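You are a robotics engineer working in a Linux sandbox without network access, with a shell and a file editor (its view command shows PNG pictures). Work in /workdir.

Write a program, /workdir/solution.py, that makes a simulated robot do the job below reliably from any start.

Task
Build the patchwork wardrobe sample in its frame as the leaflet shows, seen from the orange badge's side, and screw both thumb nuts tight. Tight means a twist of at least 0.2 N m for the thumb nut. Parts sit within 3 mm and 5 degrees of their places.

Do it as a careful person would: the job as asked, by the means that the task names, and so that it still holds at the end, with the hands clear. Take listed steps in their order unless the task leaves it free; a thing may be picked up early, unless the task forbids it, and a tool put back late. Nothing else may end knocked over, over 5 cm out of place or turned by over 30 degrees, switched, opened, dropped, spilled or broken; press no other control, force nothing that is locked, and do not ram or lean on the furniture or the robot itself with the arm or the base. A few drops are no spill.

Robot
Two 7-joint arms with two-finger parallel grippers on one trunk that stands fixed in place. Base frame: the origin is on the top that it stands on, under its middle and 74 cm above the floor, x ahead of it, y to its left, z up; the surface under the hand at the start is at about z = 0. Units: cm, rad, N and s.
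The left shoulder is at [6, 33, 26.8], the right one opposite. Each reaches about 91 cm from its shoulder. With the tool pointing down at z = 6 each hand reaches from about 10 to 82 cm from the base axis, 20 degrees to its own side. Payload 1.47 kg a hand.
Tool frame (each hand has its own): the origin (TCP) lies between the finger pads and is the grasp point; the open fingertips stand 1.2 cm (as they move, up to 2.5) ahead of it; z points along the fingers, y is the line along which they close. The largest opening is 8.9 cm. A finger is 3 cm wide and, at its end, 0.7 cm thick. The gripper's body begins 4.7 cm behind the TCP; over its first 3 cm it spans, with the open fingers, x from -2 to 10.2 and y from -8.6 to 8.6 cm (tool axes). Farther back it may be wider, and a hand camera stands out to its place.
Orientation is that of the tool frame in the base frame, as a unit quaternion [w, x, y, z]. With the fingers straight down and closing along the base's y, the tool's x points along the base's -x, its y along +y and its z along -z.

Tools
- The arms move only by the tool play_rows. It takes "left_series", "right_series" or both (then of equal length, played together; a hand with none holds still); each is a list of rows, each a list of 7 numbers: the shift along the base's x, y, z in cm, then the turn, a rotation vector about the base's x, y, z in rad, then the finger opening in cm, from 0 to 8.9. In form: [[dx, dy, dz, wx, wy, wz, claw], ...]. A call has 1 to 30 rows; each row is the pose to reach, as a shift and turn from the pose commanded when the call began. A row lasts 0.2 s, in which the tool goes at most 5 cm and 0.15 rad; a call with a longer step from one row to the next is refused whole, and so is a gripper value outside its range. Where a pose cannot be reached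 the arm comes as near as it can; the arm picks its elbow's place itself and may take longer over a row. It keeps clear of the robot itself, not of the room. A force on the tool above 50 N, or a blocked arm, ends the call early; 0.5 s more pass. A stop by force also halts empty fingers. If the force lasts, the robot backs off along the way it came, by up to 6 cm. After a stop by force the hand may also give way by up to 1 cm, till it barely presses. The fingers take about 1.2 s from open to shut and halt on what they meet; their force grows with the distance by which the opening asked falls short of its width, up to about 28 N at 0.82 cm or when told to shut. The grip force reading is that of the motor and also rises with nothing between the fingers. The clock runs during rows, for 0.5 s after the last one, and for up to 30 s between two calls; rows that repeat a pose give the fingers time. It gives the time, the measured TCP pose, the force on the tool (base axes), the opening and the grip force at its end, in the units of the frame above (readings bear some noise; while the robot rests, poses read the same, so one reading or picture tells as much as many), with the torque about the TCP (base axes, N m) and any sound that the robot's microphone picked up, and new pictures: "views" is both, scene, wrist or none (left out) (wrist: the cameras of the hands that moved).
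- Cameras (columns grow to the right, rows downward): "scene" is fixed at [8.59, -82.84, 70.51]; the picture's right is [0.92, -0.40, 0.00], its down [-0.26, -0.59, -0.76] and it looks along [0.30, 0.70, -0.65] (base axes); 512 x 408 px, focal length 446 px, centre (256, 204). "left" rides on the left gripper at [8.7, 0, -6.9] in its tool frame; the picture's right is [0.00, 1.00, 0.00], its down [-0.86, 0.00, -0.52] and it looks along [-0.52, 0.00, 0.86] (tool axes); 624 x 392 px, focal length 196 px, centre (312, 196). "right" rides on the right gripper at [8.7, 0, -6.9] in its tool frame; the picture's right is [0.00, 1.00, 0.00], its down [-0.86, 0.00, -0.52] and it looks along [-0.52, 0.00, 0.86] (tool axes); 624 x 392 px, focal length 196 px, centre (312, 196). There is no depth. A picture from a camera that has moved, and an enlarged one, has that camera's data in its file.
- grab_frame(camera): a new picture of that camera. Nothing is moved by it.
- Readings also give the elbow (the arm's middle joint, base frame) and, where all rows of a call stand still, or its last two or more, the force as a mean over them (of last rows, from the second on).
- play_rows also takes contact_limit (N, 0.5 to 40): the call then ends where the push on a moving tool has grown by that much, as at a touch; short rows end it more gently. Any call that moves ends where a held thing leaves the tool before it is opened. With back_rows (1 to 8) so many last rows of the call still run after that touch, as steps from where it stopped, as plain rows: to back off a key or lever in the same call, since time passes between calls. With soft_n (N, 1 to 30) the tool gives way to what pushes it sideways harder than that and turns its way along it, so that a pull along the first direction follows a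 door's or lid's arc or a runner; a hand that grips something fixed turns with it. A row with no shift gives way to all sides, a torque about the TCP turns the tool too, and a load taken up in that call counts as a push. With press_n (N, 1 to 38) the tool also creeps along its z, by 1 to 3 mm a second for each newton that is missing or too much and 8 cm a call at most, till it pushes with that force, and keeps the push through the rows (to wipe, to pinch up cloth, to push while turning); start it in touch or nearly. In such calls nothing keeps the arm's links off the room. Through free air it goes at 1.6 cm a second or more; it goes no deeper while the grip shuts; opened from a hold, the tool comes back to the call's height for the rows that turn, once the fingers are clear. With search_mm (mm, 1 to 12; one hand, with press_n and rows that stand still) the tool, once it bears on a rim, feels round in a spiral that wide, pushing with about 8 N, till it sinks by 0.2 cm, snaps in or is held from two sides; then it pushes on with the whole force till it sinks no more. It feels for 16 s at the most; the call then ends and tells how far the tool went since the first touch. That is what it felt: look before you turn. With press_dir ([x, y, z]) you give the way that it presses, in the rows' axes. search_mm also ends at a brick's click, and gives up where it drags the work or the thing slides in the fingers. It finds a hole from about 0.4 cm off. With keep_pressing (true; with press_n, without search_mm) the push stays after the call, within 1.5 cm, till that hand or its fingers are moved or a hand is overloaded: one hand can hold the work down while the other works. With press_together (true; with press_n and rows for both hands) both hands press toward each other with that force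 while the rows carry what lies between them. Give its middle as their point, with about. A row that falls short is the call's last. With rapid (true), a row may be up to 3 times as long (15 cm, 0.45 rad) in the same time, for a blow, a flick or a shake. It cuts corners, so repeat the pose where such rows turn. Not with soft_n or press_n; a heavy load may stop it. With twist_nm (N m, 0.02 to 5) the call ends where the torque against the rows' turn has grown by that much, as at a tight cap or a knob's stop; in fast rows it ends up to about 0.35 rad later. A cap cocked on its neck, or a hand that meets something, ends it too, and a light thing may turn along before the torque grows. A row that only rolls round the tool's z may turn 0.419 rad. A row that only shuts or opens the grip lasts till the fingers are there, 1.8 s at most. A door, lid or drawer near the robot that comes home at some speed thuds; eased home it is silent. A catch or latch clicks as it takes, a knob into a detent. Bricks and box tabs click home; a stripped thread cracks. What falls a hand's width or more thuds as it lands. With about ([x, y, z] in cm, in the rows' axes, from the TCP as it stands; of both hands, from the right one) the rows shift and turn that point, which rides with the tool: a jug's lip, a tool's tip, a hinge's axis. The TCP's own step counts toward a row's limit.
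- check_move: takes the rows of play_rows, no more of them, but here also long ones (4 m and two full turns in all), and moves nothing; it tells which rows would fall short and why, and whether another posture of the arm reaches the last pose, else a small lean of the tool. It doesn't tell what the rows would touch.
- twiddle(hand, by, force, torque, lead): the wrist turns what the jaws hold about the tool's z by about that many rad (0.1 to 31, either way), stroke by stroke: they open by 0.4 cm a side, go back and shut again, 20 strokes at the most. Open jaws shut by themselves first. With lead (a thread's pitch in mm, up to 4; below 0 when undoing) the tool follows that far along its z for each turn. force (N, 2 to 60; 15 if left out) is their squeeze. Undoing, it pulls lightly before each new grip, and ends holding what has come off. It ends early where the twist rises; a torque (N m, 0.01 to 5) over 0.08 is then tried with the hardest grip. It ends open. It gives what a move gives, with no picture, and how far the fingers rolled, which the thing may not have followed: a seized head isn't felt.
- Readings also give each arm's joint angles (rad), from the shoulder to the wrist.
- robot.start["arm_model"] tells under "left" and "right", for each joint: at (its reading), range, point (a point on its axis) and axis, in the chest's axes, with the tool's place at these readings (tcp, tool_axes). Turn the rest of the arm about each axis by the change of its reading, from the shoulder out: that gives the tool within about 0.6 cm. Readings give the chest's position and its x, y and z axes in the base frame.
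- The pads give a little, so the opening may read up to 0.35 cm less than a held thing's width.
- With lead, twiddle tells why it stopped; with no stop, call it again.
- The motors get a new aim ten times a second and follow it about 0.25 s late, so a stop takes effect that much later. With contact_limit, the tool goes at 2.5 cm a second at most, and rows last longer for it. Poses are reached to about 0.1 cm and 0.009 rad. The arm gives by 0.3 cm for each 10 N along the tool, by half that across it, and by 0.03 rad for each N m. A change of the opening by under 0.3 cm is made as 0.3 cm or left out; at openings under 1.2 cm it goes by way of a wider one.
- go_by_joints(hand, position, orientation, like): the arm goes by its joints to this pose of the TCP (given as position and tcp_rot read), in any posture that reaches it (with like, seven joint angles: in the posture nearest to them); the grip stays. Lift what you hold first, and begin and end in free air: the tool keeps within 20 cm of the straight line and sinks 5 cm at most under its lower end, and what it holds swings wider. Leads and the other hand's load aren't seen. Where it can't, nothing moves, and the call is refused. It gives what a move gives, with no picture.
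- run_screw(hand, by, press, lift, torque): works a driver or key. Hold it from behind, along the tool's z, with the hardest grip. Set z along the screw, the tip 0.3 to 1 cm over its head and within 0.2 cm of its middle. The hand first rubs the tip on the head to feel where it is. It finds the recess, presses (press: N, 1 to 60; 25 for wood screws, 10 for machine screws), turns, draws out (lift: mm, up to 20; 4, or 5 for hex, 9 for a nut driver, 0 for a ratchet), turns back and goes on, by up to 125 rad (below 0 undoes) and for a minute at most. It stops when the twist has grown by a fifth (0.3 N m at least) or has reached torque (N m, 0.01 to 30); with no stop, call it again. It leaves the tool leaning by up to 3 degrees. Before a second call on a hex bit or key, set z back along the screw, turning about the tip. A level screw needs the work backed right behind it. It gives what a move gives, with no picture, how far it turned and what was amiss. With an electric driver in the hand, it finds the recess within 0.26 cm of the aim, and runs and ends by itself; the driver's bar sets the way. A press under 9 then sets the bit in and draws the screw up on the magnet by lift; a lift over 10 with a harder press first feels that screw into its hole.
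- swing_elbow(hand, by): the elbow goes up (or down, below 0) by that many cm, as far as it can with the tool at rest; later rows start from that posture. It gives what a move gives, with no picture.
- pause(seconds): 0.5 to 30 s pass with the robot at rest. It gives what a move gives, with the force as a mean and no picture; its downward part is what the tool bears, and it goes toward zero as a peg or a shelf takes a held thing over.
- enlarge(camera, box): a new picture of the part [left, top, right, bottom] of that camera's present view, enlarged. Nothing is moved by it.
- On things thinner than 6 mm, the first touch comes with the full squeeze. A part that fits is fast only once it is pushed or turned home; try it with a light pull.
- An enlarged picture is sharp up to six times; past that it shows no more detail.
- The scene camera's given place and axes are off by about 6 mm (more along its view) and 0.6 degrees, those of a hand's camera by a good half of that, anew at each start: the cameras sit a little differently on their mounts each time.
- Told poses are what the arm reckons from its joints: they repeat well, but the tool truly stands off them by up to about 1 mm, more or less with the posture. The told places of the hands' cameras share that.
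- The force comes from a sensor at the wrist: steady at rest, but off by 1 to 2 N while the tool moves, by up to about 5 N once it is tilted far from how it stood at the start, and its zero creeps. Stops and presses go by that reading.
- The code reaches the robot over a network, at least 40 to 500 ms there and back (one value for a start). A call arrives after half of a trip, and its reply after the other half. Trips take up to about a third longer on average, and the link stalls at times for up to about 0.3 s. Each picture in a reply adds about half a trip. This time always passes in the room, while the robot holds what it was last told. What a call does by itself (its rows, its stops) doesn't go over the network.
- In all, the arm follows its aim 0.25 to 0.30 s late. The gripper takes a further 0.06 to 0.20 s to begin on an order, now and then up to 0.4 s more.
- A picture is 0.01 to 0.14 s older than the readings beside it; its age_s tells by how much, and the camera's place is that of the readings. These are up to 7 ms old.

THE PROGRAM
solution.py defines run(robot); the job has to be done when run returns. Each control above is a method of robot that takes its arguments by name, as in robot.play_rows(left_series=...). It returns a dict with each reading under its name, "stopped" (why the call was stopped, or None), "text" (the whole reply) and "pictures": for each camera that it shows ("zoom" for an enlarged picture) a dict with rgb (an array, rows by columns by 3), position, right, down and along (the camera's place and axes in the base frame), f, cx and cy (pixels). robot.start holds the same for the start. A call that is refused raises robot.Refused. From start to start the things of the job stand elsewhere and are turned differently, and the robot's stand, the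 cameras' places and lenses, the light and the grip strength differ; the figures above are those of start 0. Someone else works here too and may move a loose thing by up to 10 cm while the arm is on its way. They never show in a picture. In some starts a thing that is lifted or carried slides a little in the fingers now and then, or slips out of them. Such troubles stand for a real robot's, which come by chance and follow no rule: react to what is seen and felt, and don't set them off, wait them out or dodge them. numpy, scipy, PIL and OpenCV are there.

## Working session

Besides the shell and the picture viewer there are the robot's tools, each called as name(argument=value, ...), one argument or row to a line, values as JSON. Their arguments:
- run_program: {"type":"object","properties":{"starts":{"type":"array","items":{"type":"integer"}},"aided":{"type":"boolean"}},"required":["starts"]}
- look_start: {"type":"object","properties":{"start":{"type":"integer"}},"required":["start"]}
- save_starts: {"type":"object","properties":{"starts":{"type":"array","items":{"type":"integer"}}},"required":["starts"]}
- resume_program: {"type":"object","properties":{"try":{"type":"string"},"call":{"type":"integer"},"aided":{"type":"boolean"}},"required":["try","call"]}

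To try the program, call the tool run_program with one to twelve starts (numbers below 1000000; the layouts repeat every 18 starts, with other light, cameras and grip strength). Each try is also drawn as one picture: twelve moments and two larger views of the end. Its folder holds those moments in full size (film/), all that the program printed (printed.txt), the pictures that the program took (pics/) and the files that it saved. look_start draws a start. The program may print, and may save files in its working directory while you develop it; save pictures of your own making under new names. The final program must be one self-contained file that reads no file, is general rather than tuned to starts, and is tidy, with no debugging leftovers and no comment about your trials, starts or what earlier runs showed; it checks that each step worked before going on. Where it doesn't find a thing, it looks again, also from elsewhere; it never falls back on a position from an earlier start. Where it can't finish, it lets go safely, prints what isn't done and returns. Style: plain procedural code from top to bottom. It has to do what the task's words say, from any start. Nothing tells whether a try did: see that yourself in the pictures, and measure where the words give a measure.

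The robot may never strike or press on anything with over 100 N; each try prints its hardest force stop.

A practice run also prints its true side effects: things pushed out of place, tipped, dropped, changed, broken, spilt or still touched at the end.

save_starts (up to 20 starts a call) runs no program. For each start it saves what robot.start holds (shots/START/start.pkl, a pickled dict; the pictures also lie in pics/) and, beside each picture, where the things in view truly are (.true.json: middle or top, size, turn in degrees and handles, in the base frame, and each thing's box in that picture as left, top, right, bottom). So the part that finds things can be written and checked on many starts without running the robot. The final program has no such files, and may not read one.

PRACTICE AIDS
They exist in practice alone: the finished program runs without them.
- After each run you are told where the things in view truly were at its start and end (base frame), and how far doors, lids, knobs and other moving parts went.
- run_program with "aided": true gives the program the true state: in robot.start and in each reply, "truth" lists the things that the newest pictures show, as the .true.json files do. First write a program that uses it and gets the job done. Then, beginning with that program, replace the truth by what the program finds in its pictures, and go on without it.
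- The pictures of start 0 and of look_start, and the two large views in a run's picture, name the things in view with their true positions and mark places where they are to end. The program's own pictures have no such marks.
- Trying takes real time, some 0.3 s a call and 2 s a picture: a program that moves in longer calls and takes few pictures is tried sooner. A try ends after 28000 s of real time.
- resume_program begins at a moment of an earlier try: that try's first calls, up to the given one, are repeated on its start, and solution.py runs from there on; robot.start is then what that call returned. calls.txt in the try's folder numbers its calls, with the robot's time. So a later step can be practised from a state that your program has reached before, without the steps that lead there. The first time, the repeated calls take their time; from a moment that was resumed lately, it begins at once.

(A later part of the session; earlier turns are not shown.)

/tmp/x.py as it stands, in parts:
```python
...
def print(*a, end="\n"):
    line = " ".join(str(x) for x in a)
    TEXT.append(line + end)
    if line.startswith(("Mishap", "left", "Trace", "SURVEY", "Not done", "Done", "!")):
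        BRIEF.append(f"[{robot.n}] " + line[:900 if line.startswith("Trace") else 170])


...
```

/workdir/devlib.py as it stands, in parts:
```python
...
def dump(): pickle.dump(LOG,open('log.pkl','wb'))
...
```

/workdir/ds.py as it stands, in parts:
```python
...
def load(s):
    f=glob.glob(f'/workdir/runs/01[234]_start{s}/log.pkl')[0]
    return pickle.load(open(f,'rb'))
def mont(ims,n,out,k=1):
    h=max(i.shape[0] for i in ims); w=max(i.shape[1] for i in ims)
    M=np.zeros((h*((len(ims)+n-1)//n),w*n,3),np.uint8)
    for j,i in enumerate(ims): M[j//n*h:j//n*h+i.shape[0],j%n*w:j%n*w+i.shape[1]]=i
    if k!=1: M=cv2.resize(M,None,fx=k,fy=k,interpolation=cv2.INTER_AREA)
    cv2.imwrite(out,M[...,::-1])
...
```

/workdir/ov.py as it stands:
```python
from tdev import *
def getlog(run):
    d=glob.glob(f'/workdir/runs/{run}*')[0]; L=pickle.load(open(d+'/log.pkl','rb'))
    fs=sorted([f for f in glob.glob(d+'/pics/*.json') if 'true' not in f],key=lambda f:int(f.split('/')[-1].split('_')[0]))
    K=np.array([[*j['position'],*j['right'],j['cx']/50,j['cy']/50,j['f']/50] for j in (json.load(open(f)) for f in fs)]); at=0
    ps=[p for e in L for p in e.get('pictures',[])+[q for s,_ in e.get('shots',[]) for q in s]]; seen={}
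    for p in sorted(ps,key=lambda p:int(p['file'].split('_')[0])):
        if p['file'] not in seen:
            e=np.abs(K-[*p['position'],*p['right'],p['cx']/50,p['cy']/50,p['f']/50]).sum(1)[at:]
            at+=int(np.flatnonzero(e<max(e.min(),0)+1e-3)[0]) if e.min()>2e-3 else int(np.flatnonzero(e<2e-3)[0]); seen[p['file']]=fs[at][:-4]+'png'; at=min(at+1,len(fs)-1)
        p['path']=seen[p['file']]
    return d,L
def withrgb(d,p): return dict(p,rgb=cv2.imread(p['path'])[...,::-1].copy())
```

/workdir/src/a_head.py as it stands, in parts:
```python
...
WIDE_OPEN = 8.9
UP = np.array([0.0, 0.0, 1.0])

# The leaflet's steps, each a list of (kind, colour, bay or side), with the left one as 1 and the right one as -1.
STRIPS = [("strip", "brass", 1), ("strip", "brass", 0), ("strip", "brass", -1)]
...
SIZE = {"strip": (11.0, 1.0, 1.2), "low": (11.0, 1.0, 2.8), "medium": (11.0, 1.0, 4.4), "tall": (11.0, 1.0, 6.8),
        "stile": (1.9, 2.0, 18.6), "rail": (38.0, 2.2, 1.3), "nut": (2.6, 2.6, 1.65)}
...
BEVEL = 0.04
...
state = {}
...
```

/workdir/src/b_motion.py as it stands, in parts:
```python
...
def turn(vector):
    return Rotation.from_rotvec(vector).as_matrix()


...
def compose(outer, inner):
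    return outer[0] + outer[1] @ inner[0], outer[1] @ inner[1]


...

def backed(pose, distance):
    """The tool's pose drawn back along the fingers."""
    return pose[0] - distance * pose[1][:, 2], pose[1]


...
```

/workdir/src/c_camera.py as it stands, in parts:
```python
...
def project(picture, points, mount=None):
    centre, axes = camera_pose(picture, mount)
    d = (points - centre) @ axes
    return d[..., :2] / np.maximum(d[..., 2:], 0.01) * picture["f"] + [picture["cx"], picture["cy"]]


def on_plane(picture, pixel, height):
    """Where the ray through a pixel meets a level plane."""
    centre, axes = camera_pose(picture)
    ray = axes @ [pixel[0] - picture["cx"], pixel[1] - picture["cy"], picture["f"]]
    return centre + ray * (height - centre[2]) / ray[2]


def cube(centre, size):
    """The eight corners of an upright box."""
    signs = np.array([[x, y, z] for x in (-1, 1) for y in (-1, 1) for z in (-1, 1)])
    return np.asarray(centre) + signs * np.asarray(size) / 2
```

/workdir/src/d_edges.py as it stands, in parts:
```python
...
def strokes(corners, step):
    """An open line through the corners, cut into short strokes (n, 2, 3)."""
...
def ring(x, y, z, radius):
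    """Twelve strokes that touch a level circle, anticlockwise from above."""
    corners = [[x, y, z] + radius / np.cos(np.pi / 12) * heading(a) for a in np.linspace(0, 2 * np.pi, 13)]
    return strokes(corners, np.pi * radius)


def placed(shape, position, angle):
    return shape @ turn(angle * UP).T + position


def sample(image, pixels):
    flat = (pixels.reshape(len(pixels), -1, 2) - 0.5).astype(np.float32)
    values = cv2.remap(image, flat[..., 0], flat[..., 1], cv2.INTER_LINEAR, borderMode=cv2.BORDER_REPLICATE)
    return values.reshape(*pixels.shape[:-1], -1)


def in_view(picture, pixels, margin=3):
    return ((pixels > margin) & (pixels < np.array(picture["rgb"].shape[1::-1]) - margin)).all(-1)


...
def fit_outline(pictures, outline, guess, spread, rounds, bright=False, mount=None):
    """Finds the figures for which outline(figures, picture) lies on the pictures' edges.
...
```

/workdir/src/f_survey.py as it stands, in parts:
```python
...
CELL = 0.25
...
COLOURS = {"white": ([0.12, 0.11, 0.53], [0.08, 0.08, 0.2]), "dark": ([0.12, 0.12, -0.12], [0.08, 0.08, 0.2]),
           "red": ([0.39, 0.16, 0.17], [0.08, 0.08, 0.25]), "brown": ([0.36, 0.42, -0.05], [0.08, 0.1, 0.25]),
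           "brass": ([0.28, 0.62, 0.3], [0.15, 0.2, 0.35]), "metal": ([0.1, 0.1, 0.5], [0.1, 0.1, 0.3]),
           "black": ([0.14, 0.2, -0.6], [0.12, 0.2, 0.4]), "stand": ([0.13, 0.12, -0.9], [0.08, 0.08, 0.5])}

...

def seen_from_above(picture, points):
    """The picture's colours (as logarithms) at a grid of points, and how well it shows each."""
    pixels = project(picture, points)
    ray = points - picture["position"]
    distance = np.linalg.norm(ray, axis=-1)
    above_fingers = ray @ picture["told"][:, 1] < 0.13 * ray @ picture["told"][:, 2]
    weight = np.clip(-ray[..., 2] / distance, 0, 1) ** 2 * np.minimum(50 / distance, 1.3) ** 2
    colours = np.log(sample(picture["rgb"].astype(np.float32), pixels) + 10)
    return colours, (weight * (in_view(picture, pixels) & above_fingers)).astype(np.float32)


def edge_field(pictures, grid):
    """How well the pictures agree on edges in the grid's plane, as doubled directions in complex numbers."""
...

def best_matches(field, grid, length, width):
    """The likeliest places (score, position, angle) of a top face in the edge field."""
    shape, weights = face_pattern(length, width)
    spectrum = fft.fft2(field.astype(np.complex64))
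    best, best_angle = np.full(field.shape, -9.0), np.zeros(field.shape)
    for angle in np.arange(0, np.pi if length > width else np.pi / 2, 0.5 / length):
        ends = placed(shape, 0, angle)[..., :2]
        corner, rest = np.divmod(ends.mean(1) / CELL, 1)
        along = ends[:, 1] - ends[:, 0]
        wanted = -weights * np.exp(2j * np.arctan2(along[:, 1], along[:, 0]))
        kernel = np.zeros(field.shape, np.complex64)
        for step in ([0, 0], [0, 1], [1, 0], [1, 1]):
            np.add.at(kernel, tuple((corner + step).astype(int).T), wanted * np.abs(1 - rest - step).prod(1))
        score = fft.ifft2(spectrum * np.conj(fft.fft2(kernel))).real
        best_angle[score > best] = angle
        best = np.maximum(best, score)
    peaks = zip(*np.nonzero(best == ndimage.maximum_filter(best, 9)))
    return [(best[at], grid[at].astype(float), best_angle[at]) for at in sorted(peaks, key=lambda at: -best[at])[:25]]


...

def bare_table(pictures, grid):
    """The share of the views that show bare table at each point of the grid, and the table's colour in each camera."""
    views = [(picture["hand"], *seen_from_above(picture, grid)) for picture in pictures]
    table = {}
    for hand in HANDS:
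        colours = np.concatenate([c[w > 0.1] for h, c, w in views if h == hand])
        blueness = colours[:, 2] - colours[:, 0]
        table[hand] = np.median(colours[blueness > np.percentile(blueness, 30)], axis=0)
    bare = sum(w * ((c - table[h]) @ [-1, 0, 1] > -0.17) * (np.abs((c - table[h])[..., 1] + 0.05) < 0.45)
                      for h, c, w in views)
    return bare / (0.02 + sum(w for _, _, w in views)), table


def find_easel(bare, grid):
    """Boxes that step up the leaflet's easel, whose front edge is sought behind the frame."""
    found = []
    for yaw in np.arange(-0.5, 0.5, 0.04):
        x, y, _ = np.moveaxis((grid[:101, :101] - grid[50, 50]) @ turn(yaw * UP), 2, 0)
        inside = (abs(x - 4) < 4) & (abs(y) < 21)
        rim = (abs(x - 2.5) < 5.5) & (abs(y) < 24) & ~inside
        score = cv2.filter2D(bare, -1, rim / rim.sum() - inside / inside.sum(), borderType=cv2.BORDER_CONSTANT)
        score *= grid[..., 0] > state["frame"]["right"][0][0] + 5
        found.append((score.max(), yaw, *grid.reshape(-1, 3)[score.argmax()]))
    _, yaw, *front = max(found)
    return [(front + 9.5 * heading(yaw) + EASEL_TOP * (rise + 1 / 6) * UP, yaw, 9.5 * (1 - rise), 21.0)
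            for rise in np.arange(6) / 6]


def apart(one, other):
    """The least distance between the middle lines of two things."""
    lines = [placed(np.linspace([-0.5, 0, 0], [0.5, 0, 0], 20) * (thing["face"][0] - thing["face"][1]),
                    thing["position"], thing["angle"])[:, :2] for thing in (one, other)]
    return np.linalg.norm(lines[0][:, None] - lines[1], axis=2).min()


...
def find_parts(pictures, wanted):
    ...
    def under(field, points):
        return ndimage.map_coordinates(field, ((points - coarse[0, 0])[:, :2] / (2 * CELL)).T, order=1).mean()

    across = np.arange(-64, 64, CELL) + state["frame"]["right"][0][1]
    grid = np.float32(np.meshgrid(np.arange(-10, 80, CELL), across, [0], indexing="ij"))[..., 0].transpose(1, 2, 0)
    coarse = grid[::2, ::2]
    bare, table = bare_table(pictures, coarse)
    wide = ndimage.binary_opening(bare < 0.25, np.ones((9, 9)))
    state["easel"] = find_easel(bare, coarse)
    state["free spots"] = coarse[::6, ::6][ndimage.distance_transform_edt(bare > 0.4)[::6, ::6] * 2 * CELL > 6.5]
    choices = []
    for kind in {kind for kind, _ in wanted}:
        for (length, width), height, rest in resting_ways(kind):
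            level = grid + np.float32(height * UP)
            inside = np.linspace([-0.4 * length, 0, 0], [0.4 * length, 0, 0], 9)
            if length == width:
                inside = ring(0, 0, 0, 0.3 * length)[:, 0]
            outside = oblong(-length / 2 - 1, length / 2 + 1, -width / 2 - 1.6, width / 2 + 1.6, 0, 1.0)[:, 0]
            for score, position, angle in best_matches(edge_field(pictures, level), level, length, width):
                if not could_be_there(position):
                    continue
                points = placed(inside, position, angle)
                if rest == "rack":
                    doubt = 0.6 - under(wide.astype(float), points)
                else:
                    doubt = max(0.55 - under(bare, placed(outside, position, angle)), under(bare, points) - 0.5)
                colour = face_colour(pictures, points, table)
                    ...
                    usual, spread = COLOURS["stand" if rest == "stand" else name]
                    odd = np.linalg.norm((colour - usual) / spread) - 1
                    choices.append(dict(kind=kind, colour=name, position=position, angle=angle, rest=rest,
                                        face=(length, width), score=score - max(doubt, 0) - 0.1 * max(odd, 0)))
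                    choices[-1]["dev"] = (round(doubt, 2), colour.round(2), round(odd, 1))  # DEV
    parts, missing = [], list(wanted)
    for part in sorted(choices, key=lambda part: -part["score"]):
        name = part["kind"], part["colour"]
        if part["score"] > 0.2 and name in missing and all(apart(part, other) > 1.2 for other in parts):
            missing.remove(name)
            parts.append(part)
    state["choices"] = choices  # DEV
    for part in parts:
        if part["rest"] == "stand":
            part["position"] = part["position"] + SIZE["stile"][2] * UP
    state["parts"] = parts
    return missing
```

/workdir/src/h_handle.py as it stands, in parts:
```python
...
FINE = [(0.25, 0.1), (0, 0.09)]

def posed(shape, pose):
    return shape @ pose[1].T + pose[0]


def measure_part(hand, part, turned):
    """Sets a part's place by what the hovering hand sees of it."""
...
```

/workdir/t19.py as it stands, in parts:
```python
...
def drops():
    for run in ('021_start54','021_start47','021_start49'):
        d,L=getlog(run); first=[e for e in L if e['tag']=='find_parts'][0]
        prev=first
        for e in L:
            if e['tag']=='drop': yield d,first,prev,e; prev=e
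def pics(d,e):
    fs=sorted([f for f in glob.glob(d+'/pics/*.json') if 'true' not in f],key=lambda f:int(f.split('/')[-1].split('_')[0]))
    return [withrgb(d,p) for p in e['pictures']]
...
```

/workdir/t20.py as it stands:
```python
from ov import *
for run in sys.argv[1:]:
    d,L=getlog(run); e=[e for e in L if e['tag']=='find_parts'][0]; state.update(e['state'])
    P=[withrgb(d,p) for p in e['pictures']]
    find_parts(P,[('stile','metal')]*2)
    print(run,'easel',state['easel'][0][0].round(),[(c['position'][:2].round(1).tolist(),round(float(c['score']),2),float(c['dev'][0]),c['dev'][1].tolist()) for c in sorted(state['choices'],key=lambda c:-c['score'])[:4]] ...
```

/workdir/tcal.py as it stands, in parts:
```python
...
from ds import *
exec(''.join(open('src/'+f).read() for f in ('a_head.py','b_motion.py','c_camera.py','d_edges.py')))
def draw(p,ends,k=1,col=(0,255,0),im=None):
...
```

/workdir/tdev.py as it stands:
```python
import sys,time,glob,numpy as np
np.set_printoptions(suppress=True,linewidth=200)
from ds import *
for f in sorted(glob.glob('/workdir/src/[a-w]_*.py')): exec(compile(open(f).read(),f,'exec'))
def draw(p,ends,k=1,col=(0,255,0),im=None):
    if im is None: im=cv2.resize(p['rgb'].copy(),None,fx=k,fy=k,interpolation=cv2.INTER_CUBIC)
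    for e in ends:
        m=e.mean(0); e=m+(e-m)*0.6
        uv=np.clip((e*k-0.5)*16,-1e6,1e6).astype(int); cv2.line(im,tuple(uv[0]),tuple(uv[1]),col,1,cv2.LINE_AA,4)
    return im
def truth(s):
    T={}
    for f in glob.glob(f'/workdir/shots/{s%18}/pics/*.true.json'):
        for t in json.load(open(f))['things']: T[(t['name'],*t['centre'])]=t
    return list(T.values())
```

View /tmp/a.png

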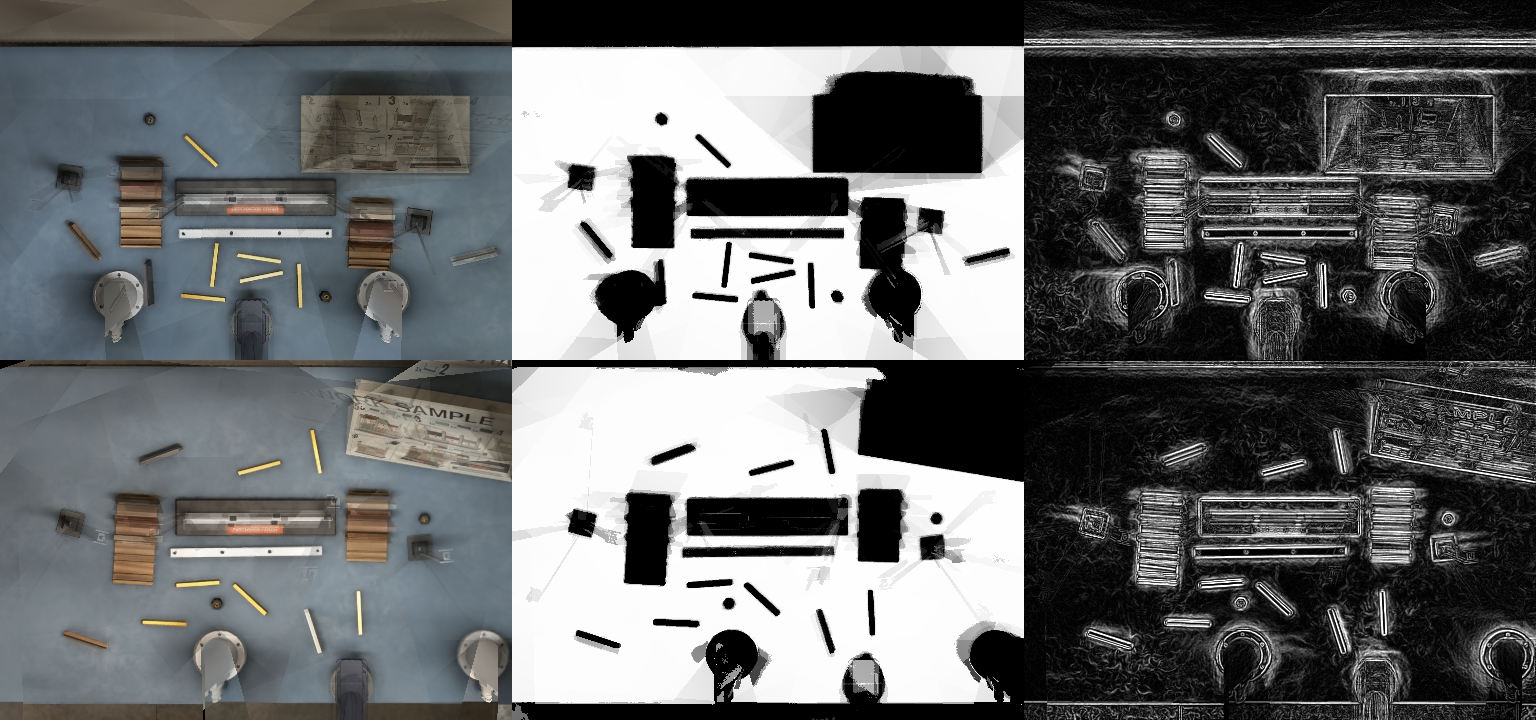

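```bash
cd /workdir; cp -r src /workdir/src_v1; python - <<'E'
def sub(f,a,b):
    f='/workdir/src/'+f; s=open(f).read(); assert s.count(a)>=1,(f,a); open(f,'w').write(s.replace(a,b,1))
sub('f_survey.py','def best_matches(field, grid, length, width):\n    """The likeliest places (score, position, angle) of a top face in the edge field."""','def best_matches(field, grid, length, width, bonus):\n    """The likeliest places (score, position, angle) of a top face in the edge field."""')
sub('f_survey.py','    peaks = zip(','    best += bonus\n    peaks = zip(')
sub('f_survey.py','''def find_easel(bare, grid):
    """Boxes that step up the leaflet's easel, whose front edge is sought behind the frame."""
    found = []
''','''def dark_squares(pictures, grid, table):
    """How much each point of the grid looks like the middle of a stile's dark stand."""
    views = [(table[picture["hand"]], *seen_from_above(picture, grid)) for picture in pictures]
    dark = sum(w * (c[..., 1] < usual[1] - 0.8) for usual, c, w in views) / (0.02 + sum(w for _, _, w in views))
    return ndimage.uniform_filter(dark, int(5 / CELL) + 1) - ndimage.uniform_filter(dark, int(11 / CELL) + 1)


def find_easel(bare, grid):
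    """Boxes that step up the leaflet's easel, whose front edge is sought on the table behind the frame."""
    corners = cv2.convexHull(cv2.findNonZero(np.uint8(ndimage.binary_opening(bare > 0.6, np.ones((9, 9))))))
    bare = np.maximum(bare, cv2.fillConvexPoly(np.ones_like(bare), corners, 0))
    found = []
''')
sub('f_survey.py','''            for score, position, angle in best_matches(edge_field(pictures, level), level, length, width):''','''            bonus = 0.6 * dark_squares(pictures, level, table) - 0.15 if rest == "stand" else 0
            for score, position, angle in best_matches(edge_field(pictures, level), level, length, width, bonus):''')
sub('f_survey.py','''def apart(one, other):
    """The least distance between the middle lines of two things."""''','''def apart(one, other):
    """Whether two faces lie far enough from each other to be those of two things."""''')
sub('f_survey.py','''    return np.linalg.norm(lines[0][:, None] - lines[1], axis=2).min()''','''    return np.linalg.norm(lines[0][:, None] - lines[1], axis=2).min() > 0.4 * (1 + one["face"][1] + other["face"][1])''')
sub('f_survey.py','all(apart(part, other) > 1.2 for other in parts)','all(apart(part, other) for other in parts)')
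sub('f_survey.py','"stand": ([0.13, 0.12, -0.9], [0.08, 0.08, 0.5])','"stand": ([0.13, 0.12, -1.3], [0.08, 0.08, 0.4])')
sub('f_survey.py','''        if part["rest"] == "stand":
            part["position"] = part["position"] + SIZE["stile"][2] * UP
''','''        part["pose"] = part["position"] + SIZE["stile"][2] * (part["rest"] == "stand") * UP, turn(part["angle"] * UP)
''')
sub('f_survey.py','''    bare = sum(w * ((c - table[h]) @ [-1, 0, 1] > -0.17) * (np.abs((c - table[h])[..., 1] + 0.05) < 0.45)
                      for h, c, w in views)
''','''    bare = sum(w * looks_bare(c - table[h]) for h, c, w in views)
''')
sub('f_survey.py','''def bare_table(pictures, grid):''','''def looks_bare(colours):
    """Whether colours, taken against the table's, are those of the table."""
    return (colours @ [-1, 0, 1] > -0.17) & (np.abs(colours[..., 1] + 0.05) < 0.45)


def bare_table(pictures, grid):''')
sub('f_survey.py','''    state["easel"] = find_easel(bare, coarse)''','''    state["table"], state["easel"] = table, find_easel(bare, coarse)''')
E
sed -i 's/c\[.dev.\]\[1\].tolist()/round(float(c["dev"][1][2]),1)/; s/float(c\[.dev.\]\[0\])/round(float(c["dev"][0]),1)/; s/\[:4\]/[:3]/' t20.py
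python t20.py 021_start45 021_start49 021_start54 021_start47 019_start37 019_start38 019_start41 018_start22 018_start26 018_start30 018_start32
```

```text
021_start45 easel [ 89. -41.   5.] [([35.2, 45.5], 0.33, -0.4, -1.6), ([24.5, -41.5], 0.18, -0.4, -1.3), ([59.0, -23.5], 0.03, 0.2, -0.9)]
021_start49 easel [ 62. -18.   5.] [([32.8, -17.0], 0.34, -0.4, -1.3), ([39.0, 70.3], 0.27, -0.4, -1.4), ([43.2, 56.0], 0.03, 0.1, -1.0)]
021_start54 easel [ 58. -32.   5.] [([47.2, 47.0], 0.35, -0.4, -1.3), ([33.2, -39.8], 0.31, -0.4, -1.3), ([70.5, -21.5], -0.11, 0.4, -1.0)]
021_start47 easel [ 63. -46.   5.] [([32.0, -48.8], 0.34, -0.4, -1.2), ([34.5, 37.2], 0.34, -0.4, -1.4), ([47.8, 23.7], 0.05, 0.0, -1.0)]
019_start37 easel [ 58. -40.   5.] [([42.0, 41.1], 0.39, -0.4, -1.5), ([23.2, -45.1], 0.26, -0.3, -1.3), ([22.0, -45.1], 0.1, -0.2, -0.8)]
019_start38 easel [ 66. -60.   5.] [([35.8, 15.4], 0.29, -0.3, -1.2), ([37.2, -69.6], 0.23, -0.4, -1.3), ([46.0, 1.9], 0.03, 0.1, -1.0)]
019_start41 easel [ 63. -56.   5.] [([50.2, 27.8], 0.31, -0.4, -1.3), ([33.8, -62.0], 0.28, -0.4, -1.1), ([48.2, 14.0], 0.08, 0.0, -1.0)]
018_start22 easel [ 89. -46.   5.] [([47.8, -49.1], 0.36, -0.4, -1.3), ([33.5, 34.7], 0.3, -0.3, -1.5), ([43.2, 21.7], -0.04, 0.0, -1.1)]
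018_start26 easel [ 89. -36.   5.] [([43.2, 50.1], 0.37, -0.3, -1.5), ([48.8, -28.7], 0.28, -0.4, -1.3), ([50.0, 41.8], -0.02, 0.1, -1.0)]
018_start30 easel [ 57. -31.   5.] [([37.2, 52.0], 0.42, -0.3, -1.4), ([41.0, -31.5], 0.29, -0.4, -1.1), ([35.0, 39.0], 0.14, 0.0, -1.1)]
018_start32 easel [ 64. -38.   5.] [([42.2, 41.2], 0.35, -0.4, -1.5), ([40.5, -47.8], 0.28, -0.4, -1.3), ([41.8, 31.7], 0.04, 0.1, -1.1)]
```

```bash
cd /workdir; python - <<'E'
def sub(f,a,b):
    f='/workdir/src/'+f; s=open(f).read(); assert s.count(a)>=1,(f,a); open(f,'w').write(s.replace(a,b,1))
sub('f_survey.py','    bare = np.maximum(bare, cv2.fillConvexPoly(np.ones_like(bare), corners, 0))\n','    covered = (1 - bare) * cv2.fillConvexPoly(np.zeros_like(bare), corners, 1)\n')
sub('f_survey.py','cv2.filter2D(bare, -1, rim / rim.sum() - inside / inside.sum(),','cv2.filter2D(covered, -1, inside / inside.sum() - rim / rim.sum(),')
sub('f_survey.py','table) - 0.15 if','table) - 0.05 if')
E
cat > t21.py <<'E'
from ov import *
ims=[]
for run in sys.argv[1:]:
    d,L=getlog(run); e=[e for e in L if e['tag']=='find_parts'][0]; state.update(e['state'])
    P=[withrgb(d,p) for p in e['pictures']]
    across = np.arange(-64, 64, CELL) + state["frame"]["right"][0][1]
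    grid = np.float32(np.meshgrid(np.arange(-10, 80, CELL), across, [0], indexing="ij"))[..., 0].transpose(1, 2, 0)[::2,::2]
    bare,table=bare_table(P,grid); top,yaw,a,b=find_easel(bare,grid)[0]
    im=np.dstack([bare*255]*3).astype(np.uint8)
    c=(placed(np.array([[-a,-b,0],[a,-b,0],[a,b,0],[-a,b,0]]),top,yaw)-grid[0,0])[:,1::-1]*2
    cv2.polylines(im,[c.astype(np.int32)],True,(255,0,0),1); ims.append(np.ascontiguousarray(im[::-1,::-1]))
mont(ims,4,'/tmp/a.png',1.2)
E
python t21.py 021_start45 021_start49 021_start54 021_start47 019_start37 019_start38 019_start41 018_start22 018_start26 018_start30 018_start32
```

```text
(no output)
```

View /tmp/a.png

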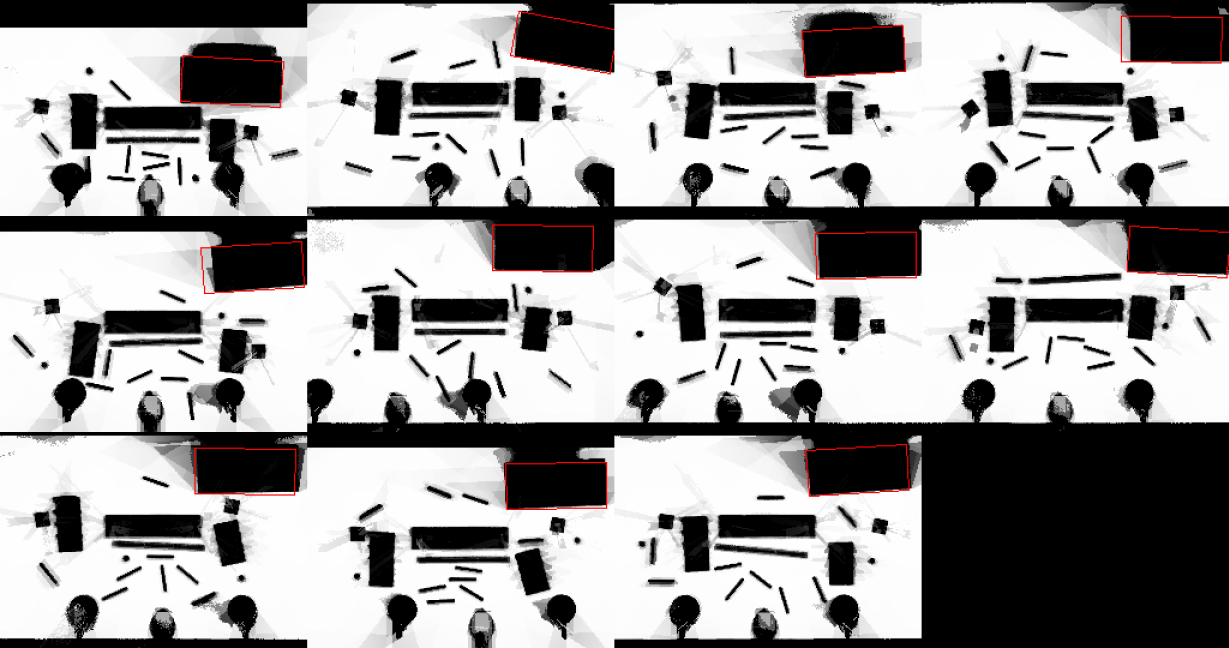

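```bash
cd /workdir; git mv 2>/dev/null; mv src/j_run.py src/w_run.py; cat >> src/e_shapes.py <<'E'
def box_edges(middle, size, eye):
    """Strokes along those edges of a box that show from the eye."""
    lines, half = [], np.array(size) / 2
    for axis in np.eye(3):
        u, v = np.roll(axis, 1), np.roll(axis, 2)
        for one, other in ((u, v), (u, -v), (-u, v), (-u, -v)):
            point = middle + (one + other) * (half - BEVEL / 2)
            if max((eye - point) @ one, (eye - point) @ other) > 0:
                lines.append(strokes([point - axis * half, point + axis * half], min(1.0, axis @ half / 2)))
    return np.concatenate(lines)


def part_seen_from(kind, eye):
    """What shows of a part from any side; the eye is given in the part's axes."""
    length, width, height = SIZE[kind]
    if kind == "stile":
        return np.concatenate([box_edges(-8.2 * UP, (length, width, 16.4), eye),
                               box_edges(-17.5 * UP, (1.0, 1.5, 2.2), eye), box_edges(0.5 * UP, (0.5, 0.5, 1.0), eye)])
    if kind == "nut":
        upright = eye[2] > -height / 2
        rims = [ring(0, 0, z, radius) for z, radius in (((0, 0.52), (0, 0.32)) if upright else ((-height, 0.65), (-height, 0.32)))]
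        return np.concatenate([*rims, ring(0, 0, -1.15 * (not upright), 1.27)])
    return box_edges(-height / 2 * UP, SIZE[kind], eye)


E
cat > src/k_lost.py <<'E'
# ---------------------------------------------------------------- finding a part that fell or was moved

VOXEL = 0.4


def new_in(picture, old):
    """A picture of how surely each pixel shows a thing that the old picture from the same place does not."""
    corners = np.float32([[100, 100], [500, 100], [500, 300], [100, 300]])
    before = project(old, np.array([on_plane(picture, pixel, 1.0) for pixel in corners]))
    warp = cv2.getPerspectiveTransform(np.float32(before - 0.5), corners - 0.5)
    then = cv2.warpPerspective(old["rgb"], warp, old["rgb"].shape[1::-1], borderMode=cv2.BORDER_REPLICATE)
    then, now = (cv2.GaussianBlur(np.log(rgb.astype(np.float32) + 10), (0, 0), 0.8) for rgb in (then, picture["rgb"]))
    mix = np.float32([[7, -7, 0], [0, 7, -7], [0, 2.5, 0]]).T
    change = np.min([np.linalg.norm((now - np.roll(then, (x, y), (0, 1))) @ mix, axis=2)
                     for x in (-1, 0, 1) for y in (-1, 0, 1)], axis=0)
    surely = np.clip(2.5 * change - 0.6, 0, 1) * ~looks_bare(now - state["table"][picture["hand"]])
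    return dict(picture, rgb=np.float32(surely)[..., None])


def newly_filled(pictures, corner, counts):
    """For a block of space, the share of the views in which each cell lies in line with something new."""
    cells = np.float32(corner + VOXEL * np.indices(counts).reshape(3, counts[0] * counts[1], -1).transpose(1, 2, 0))
    total, weights = np.zeros(cells.shape[:2]), np.full(cells.shape[:2], 0.2)
    for picture, old in zip(pictures, state["first pictures"]):
        pixels, weight = view_of(picture, cells)
        if weight.max() > 0.1:
            total += weight * sample(new_in(picture, old)["rgb"], pixels)[..., 0]
            weights += weight
    return (total / weights).reshape(counts)


def likely_poses(kind, filled, corner):
    """The poses in which a part's box best covers the newly filled space, each with a score."""
    def rate(middles, turns):
        cells = (middles[:, None] + points @ turns.as_matrix().transpose(0, 2, 1) - corner) / VOXEL
        return ndimage.map_coordinates(filled, cells.transpose(2, 0, 1), order=1) @ weights

    size, chance = np.array(SIZE[kind]), np.random.default_rng(0)
    inside = np.stack(np.meshgrid(*(np.linspace(0.2 - s / 2, s / 2 - 0.2, min(int(s / 1.5) + 2, 9)) for s in size)), -1)
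    inside = inside.reshape(-1, 3)
    outside = np.concatenate([inside[inside[:, i] * s == inside[:, i].max()] + s * 1.2 * np.eye(3)[i]
                              for i in range(3) for s in (-1, 1)])
    points = np.concatenate([inside, outside])
    weights = np.r_[np.full(len(inside), 1 / len(inside)), np.full(len(outside), -0.5 / len(outside))]
    odds = ndimage.gaussian_filter(filled, 1.0).ravel() ** 5 + 1e-12
    middles = corner + VOXEL * np.transpose(np.unravel_index(chance.choice(len(odds), 20000, p=odds / odds.sum()), filled.shape))
    turns = (Rotation.from_rotvec(chance.normal(size=(20000, 3)) * [0.2, 0.2, 0])
             * Rotation.from_rotvec(chance.uniform(-np.pi, np.pi, (20000, 1)) * UP) * FACES[chance.integers(24, size=20000)])
    scores = rate(middles, turns)
    for step in np.geomspace(0.8, 0.05, 80):
        best = np.argsort(-scores)[:int(300 + 3000 * step ** 2)]
        middles, turns, scores = middles[best], turns[best], scores[best]
        moved = middles + step * chance.normal(size=middles.shape) * 0.6
        turned = turns * Rotation.from_rotvec(step * chance.normal(size=middles.shape) / (np.roll(size, 1) + np.roll(size, 2)) * 2)
        tried = rate(moved, turned)
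        better = tried > scores
        middles[better], scores = moved[better], np.maximum(tried, scores)
        turns = Rotation.from_quat(np.where(better[:, None], turned.as_quat(), turns.as_quat()))
    return [(scores[i], compose((middles[i], turns[i].as_matrix()), (size[2] / 2 * UP, np.eye(3)))) for i in np.argsort(-scores)]


E
python - <<'E'
def sub(f,a,b):
    f='/workdir/src/'+f; s=open(f).read(); assert s.count(a)>=1,(f,a); open(f,'w').write(s.replace(a,b,1))
sub('f_survey.py','''def seen_from_above(picture, points):
    """The picture's colours (as logarithms) at a grid of points, and how well it shows each."""
''','''def view_of(picture, points):
    """Where points fall in a picture, and how well it shows each."""
''')
sub('f_survey.py','''    colours = np.log(sample(picture["rgb"].astype(np.float32), pixels) + 10)
    return colours, (weight * (in_view(picture, pixels) & above_fingers)).astype(np.float32)
''','''    return pixels, (weight * (in_view(picture, pixels) & above_fingers)).astype(np.float32)


def seen_from_above(picture, points):
    """The picture's colours (as logarithms) at a grid of points, and how well it shows each."""
    pixels, weight = view_of(picture, points)
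    return np.log(sample(picture["rgb"].astype(np.float32), pixels) + 10), weight
''')
sub('a_head.py','UP = np.array([0.0, 0.0, 1.0])\n','UP = np.array([0.0, 0.0, 1.0])\nFACES = Rotation.create_group("O")    # the 24 ways to lay a box down\n')
E
cat > t22.py <<'E'
from t19 import *
ims=[]; cache={}
for n,(d,first,prev,e) in enumerate(drops()):
    state.update(e['state']); A,B=pics(d,first),pics(d,e)
    if d not in cache:
        g=np.float32(np.meshgrid(np.arange(-10,80,.5),np.arange(-64,64,.5),[0],indexing="ij"))[...,0].transpose(1,2,0); cache[d]=bare_table(A,g)[1]
    state['table']=cache[d]; state['first pictures']=A; t=time.time()
    corner=np.r_[e['where'][:2]-24,0]; F=newly_filled(B,corner,(120,120,50)); t1=time.time()-t
    pickle.dump((state['table'],corner,F),open(f'/tmp/F{n}.pkl','wb'))
    im=np.dstack([F[:,:,1:3].max(2),F[:,:,3:8].max(2),F[:,:,8:].max(2)])
    im=cv2.resize((im[::-1,::-1]*255).astype(np.uint8),None,fx=2.6,fy=2.6); cv2.putText(im,f"{n} {e['step'][:2]}",(3,14),0,.5,(255,255,255),1); ims.append(im)
print(t1); mont(ims,5,'/tmp/a.png',1)
E
python t22.py
```

```text
3.0859999656677246
```

View /tmp/a.png

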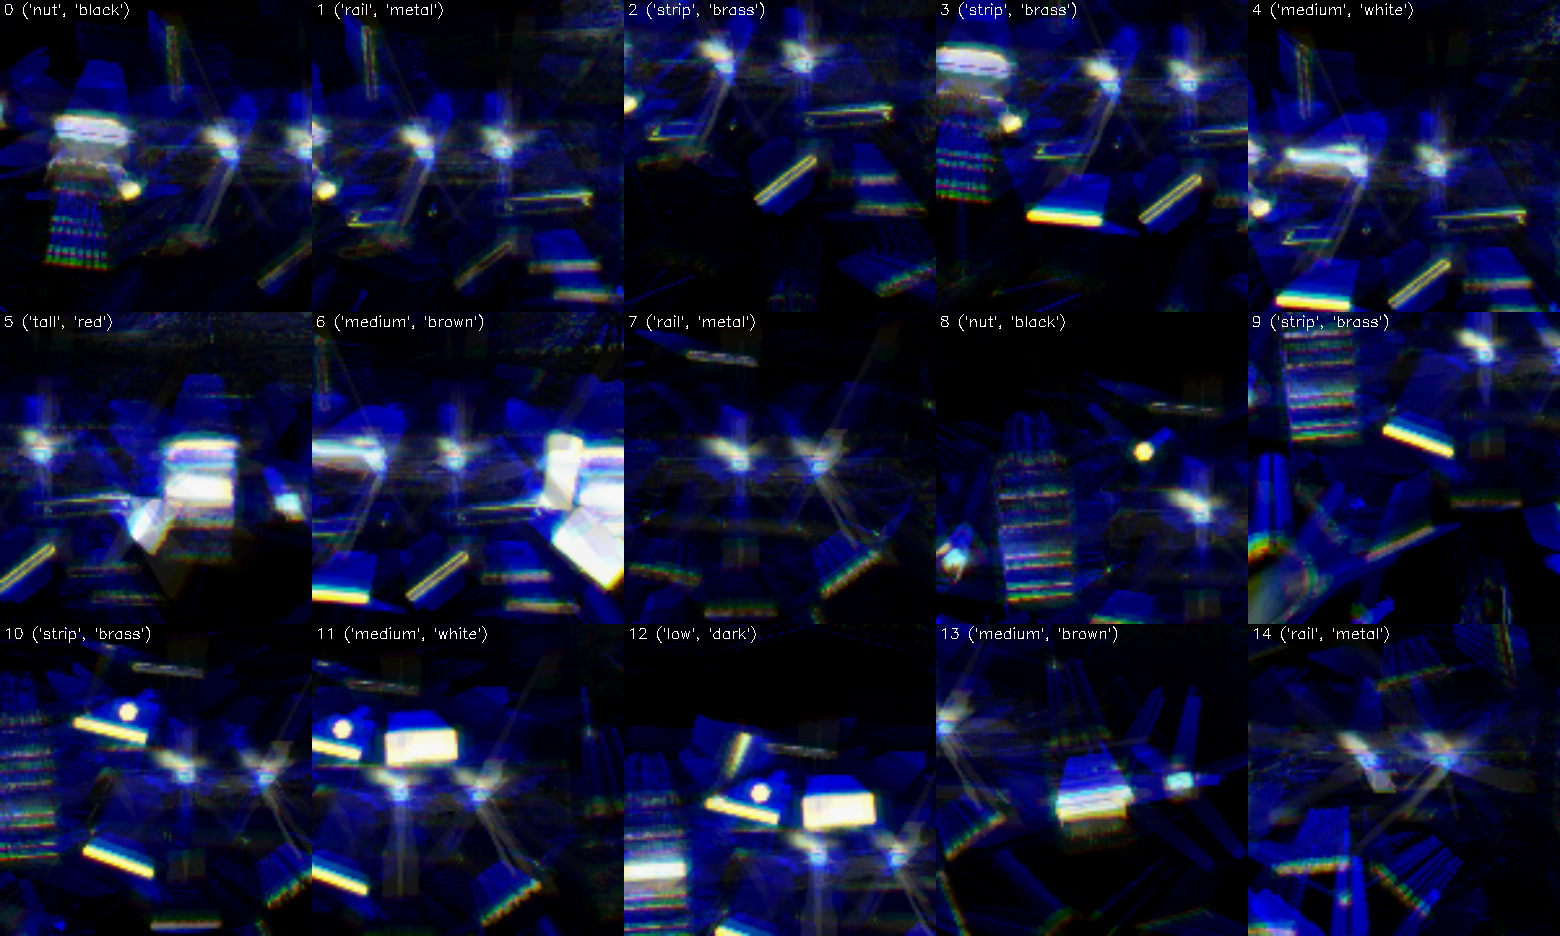

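```bash
cd /workdir; python - <<'E'
def sub(f,a,b):
    f='/workdir/src/'+f; s=open(f).read(); assert s.count(a)>=1,(f,a); open(f,'w').write(s.replace(a,b,1))
s=open('/workdir/src/k_lost.py').read()
a=s.index('def new_in'); b=s.index('def likely_poses')
s=s[:a]+'''def new_in(picture, old, part):
    """How surely each pixel shows something of the part's hue that the old picture from the same place does not."""
    corners = np.float32([[100, 100], [500, 100], [500, 300], [100, 300]])
    before = project(old, np.array([on_plane(picture, pixel, 1.0) for pixel in corners]))
    warp = cv2.getPerspectiveTransform(np.float32(before - 0.5), corners - 0.5)
    then = cv2.warpPerspective(old["rgb"], warp, old["rgb"].shape[1::-1], borderMode=cv2.BORDER_REPLICATE)
    then, now = (cv2.GaussianBlur(np.log(rgb.astype(np.float32) + 10), (0, 0), 0.8) - state["table"][picture["hand"]]
                 for rgb in (then, picture["rgb"]))
    was_there = project(picture, corners_of(part["kind"], part["first pose"], 0.3)).clip(-1e4, 1e4)
    cv2.fillConvexPoly(then, cv2.convexHull(np.int32(was_there)), (0, 0, 0))
    mix = np.float32([[1, -1, 0], [0, 1, -1], [0, 0.35, 0]]).T
    change = np.min([np.linalg.norm((now - np.roll(then, (x, y), (0, 1))) @ mix, axis=2)
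                     for x in (-1, 0, 1) for y in (-1, 0, 1)], axis=0)
    usual, spread = COLOURS[part["colour"]]
    odd = np.linalg.norm((now @ mix[:, :2] - usual[:2]) / spread[:2], axis=2)
    return np.float32(np.clip(17 * change - 0.6, 0, 1) * ~looks_bare(now) * np.clip(1.6 - 0.4 * odd, 0.2, 1))


def newly_filled(pictures, part, corner, counts):
    """For a block of space, the share of the views in which each cell lies in line with something new."""
    cells = np.float32(corner + VOXEL * np.indices(counts).reshape(3, counts[0] * counts[1], -1).transpose(1, 2, 0))
    total, weights = np.zeros(cells.shape[:2]), np.full(cells.shape[:2], 0.2)
    for picture, old in zip(pictures, state["first pictures"]):
        pixels, weight = view_of(picture, cells)
        if weight.max() > 0.1:
            total += weight * sample(new_in(picture, old, part), pixels)[..., 0]
            weights += weight
    return (total / weights).reshape(counts)


'''+s[b:]
s=s.replace('''    return [(scores[i], compose((middles[i], turns[i].as_matrix()), (size[2] / 2 * UP, np.eye(3)))) for i in np.argsort(-scores)]
''','''    found = []
    for i in np.argsort(-scores):
        pose = compose((middles[i], turns[i].as_matrix()), (size[2] / 2 * UP, np.eye(3)))
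        if all(unlike(kind, pose, other) > 0.6 for _, other in found):
            found.append((scores[i], pose))
    return found


def unlike(kind, pose, other):
    """How far a part's corners in one pose lie from the nearest of those in another."""
    return np.linalg.norm(corners_of(kind, pose)[:, None] - corners_of(kind, other), axis=2).min(1).max()


def fit_pose(pictures, kind, pose, shift, tilt):
    """Fits a part's whole pose, known to about this shift and tilt, to pictures; also gives how well it fits."""
    def moved(figures):
        return middle + figures[:3] + turn(figures[3:]) @ (pose[0] - middle), turn(figures[3:]) @ pose[1]

    middle = corners_of(kind, pose).mean(0)
    views = [dict(view, shape=part_seen_from(kind, (view["position"] - pose[0]) @ pose[1])) for view in pictures]
    figures, share = fit_outline(views, lambda figures, view: posed(view["shape"], moved(figures)), np.zeros(6),
                                 [shift] * 3 + [tilt] * 3, [(shift, 0.3), (0.2, 0.2), *FINE])
    return moved(figures), share


def turned_ways(kind, pose):
    """The poses that fill about the same space as this one, but show otherwise."""
    size = np.array(SIZE[kind])
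    middle, found = pose[0] - size[2] / 2 * pose[1][:, 2], {}
    for face in FACES.as_matrix().round():
        if np.abs(np.abs(face @ size) - size).max() < 1.0:
            axes = pose[1] @ face
            found[(*np.abs(face @ size), *(face[:, 2] * (kind in ("stile", "nut"))))] = middle + size[2] / 2 * axes[:, 2], axes
    return list(found.values())
''')
open('/workdir/src/k_lost.py','w').write(s)
s=open('/workdir/src/e_shapes.py').read()
s+='''def corners_of(kind, pose, margin=0.0):
    return posed(cube(-SIZE[kind][2] / 2 * UP, np.add(SIZE[kind], 2 * margin)), pose)


'''
open('/workdir/src/e_shapes.py','w').write(s)
sub('h_handle.py','def posed(shape, pose):\n    return shape @ pose[1].T + pose[0]\n\n\n','')
sub('b_motion.py','def backed(','def posed(points, pose):\n    return points @ pose[1].T + pose[0]\n\n\ndef backed(')
E
cat > t23.py <<'E'
from t19 import *
ims=[]; sel=[int(a) for a in sys.argv[1:]]
for n,(d,first,prev,e) in enumerate(drops()):
    if sel and n not in sel: continue
    state.update(e['state']); A,B=pics(d,first),pics(d,e)
    state['table'],corner,_=pickle.load(open(f'/tmp/F{n}.pkl','rb')); state['first pictures']=A; t=time.time()
    part=e['part']; kind=part['kind']; part['first pose']=part['position'],turn(part['angle']*UP)
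    F=newly_filled(B,part,corner,(120,120,50)); t1=time.time()-t
    C=likely_poses(kind,F,corner); t2=time.time()-t; R=[]
    for sc,pose in C[:5]:
        m=corners_of(kind,pose).mean(0); V=sorted(B,key=lambda p:-view_of(p,m[None])[1][0])[:8]
        for q in turned_ways(kind,pose):
            f,share=fit_pose(V,kind,q,.5,.15); R.append((share+sc,share,sc,f,V))
    R.sort(key=lambda r:-r[0]); _,share,sc,f,V=R[0]
    print(n,kind,corners_of(kind,f).mean(0).round(1),'up',f[1][2].round(2),len(C),[(round(float(r[1]),2),round(float(r[2]),2)) for r in R[:4]],f"{t1:.0f} {t2:.0f} {time.time()-t:.0f}")
    p=V[0]; ends=project(p,posed(part_seen_from(kind,(p['position']-f[0])@f[1]),f)); c=ends.mean((0,1))
    k=2.5 if kind!='rail' else 1; im=draw(p,ends,k); im=cv2.getRectSubPix(im,(310,310),tuple((c*k).tolist())); cv2.putText(im,f"{n} {e['step'][:2]} {share:.2f}",(3,14),0,.5,(255,255,0),1); ims.append(im)
mont(ims,5,'/tmp/a.png',1)
E
python t23.py
```

```text
0 nut [34.6 24.8  2. ] up [-0.31 -0.92 -0.25] 69 [(0.59, 0.69), (0.59, 0.68), (0.54, 0.69), (0.53, 0.69)] 3 3 8
1 rail [32.   3.1  0.7] up [0.01 0.01 1.  ] 176 [(0.59, 0.76), (0.6, 0.74), (0.56, 0.78), (0.56, 0.75)] 3 4 5
2 strip [23.3  0.9  0.8] up [-0.   -0.06 -1.  ] 21 [(0.54, 0.8), (0.52, 0.8), (0.5, 0.8), (0.48, 0.8)] 2 3 4
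3 strip [20.2 17.1  0.5] up [-0.01  0.05  1.  ] 37 [(0.73, 0.85), (0.72, 0.85), (0.71, 0.83), (0.58, 0.85)] 3 3 5
4 medium [42.1 14.9  3.7] up [-0.02  0.02 -1.  ] 68 [(0.39, 0.64), (0.34, 0.62), (0.23, 0.63), (0.24, 0.62)] 3 4 4
5 tall [ 30.9 -17.9   5.8] up [-1.   -0.01 -0.  ] 17 [(0.55, 0.67), (0.54, 0.66), (0.54, 0.65), (0.52, 0.66)] 3 4 4
6 medium [ 39.3 -18.5   1.8] up [0.01 0.79 0.62] 202 [(0.5, 0.62), (0.21, 0.62), (0.16, 0.62), (0.15, 0.62)] 3 4 5
7 rail [31.3 -3.5  0.6] up [-0.01  0.03 -1.  ] 171 [(0.56, 0.73), (0.57, 0.73), (0.56, 0.72), (0.53, 0.75)] 3 4 6
8 nut [50.7  8.8  1.1] up [-0.99  0.11  0.  ] 19 [(0.53, 0.7), (0.51, 0.71), (0.51, 0.71), (0.5, 0.7)] 3 3 8
9 strip [27.7 10.2  0.6] up [-0.    0.02 -1.  ] 27 [(0.74, 0.77), (0.72, 0.77), (0.73, 0.75), (0.68, 0.77)] 3 4 5
10 strip [27.7 10.2  0.6] up [-0.   -0.04  1.  ] 30 [(0.71, 0.79), (0.65, 0.78), (0.62, 0.8), (0.58, 0.8)] 3 4 5
11 medium [48.  -3.3  0.6] up [-0.01  1.    0.04] 84 [(0.53, 0.77), (0.51, 0.78), (0.5, 0.78), (0.48, 0.75)] 3 4 5
12 low [54.8 13.   1.4] up [0. 0. 1.] 96 [(0.62, 0.81), (0.62, 0.8), (0.61, 0.79), (0.47, 0.78)] 3 4 5
13 medium [ 29.  -35.8   2.6] up [-0.09  0.07  0.99] 94 [(0.37, 0.6), (0.32, 0.6), (0.32, 0.6), (0.3, 0.62)] 3 4 5
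14 rail [32.  26.3  0.7] up [-0.  0.  1.] 202 [(0.73, 0.8), (0.72, 0.78), (0.67, 0.78), (0.61, 0.8)] 3 4 7
```

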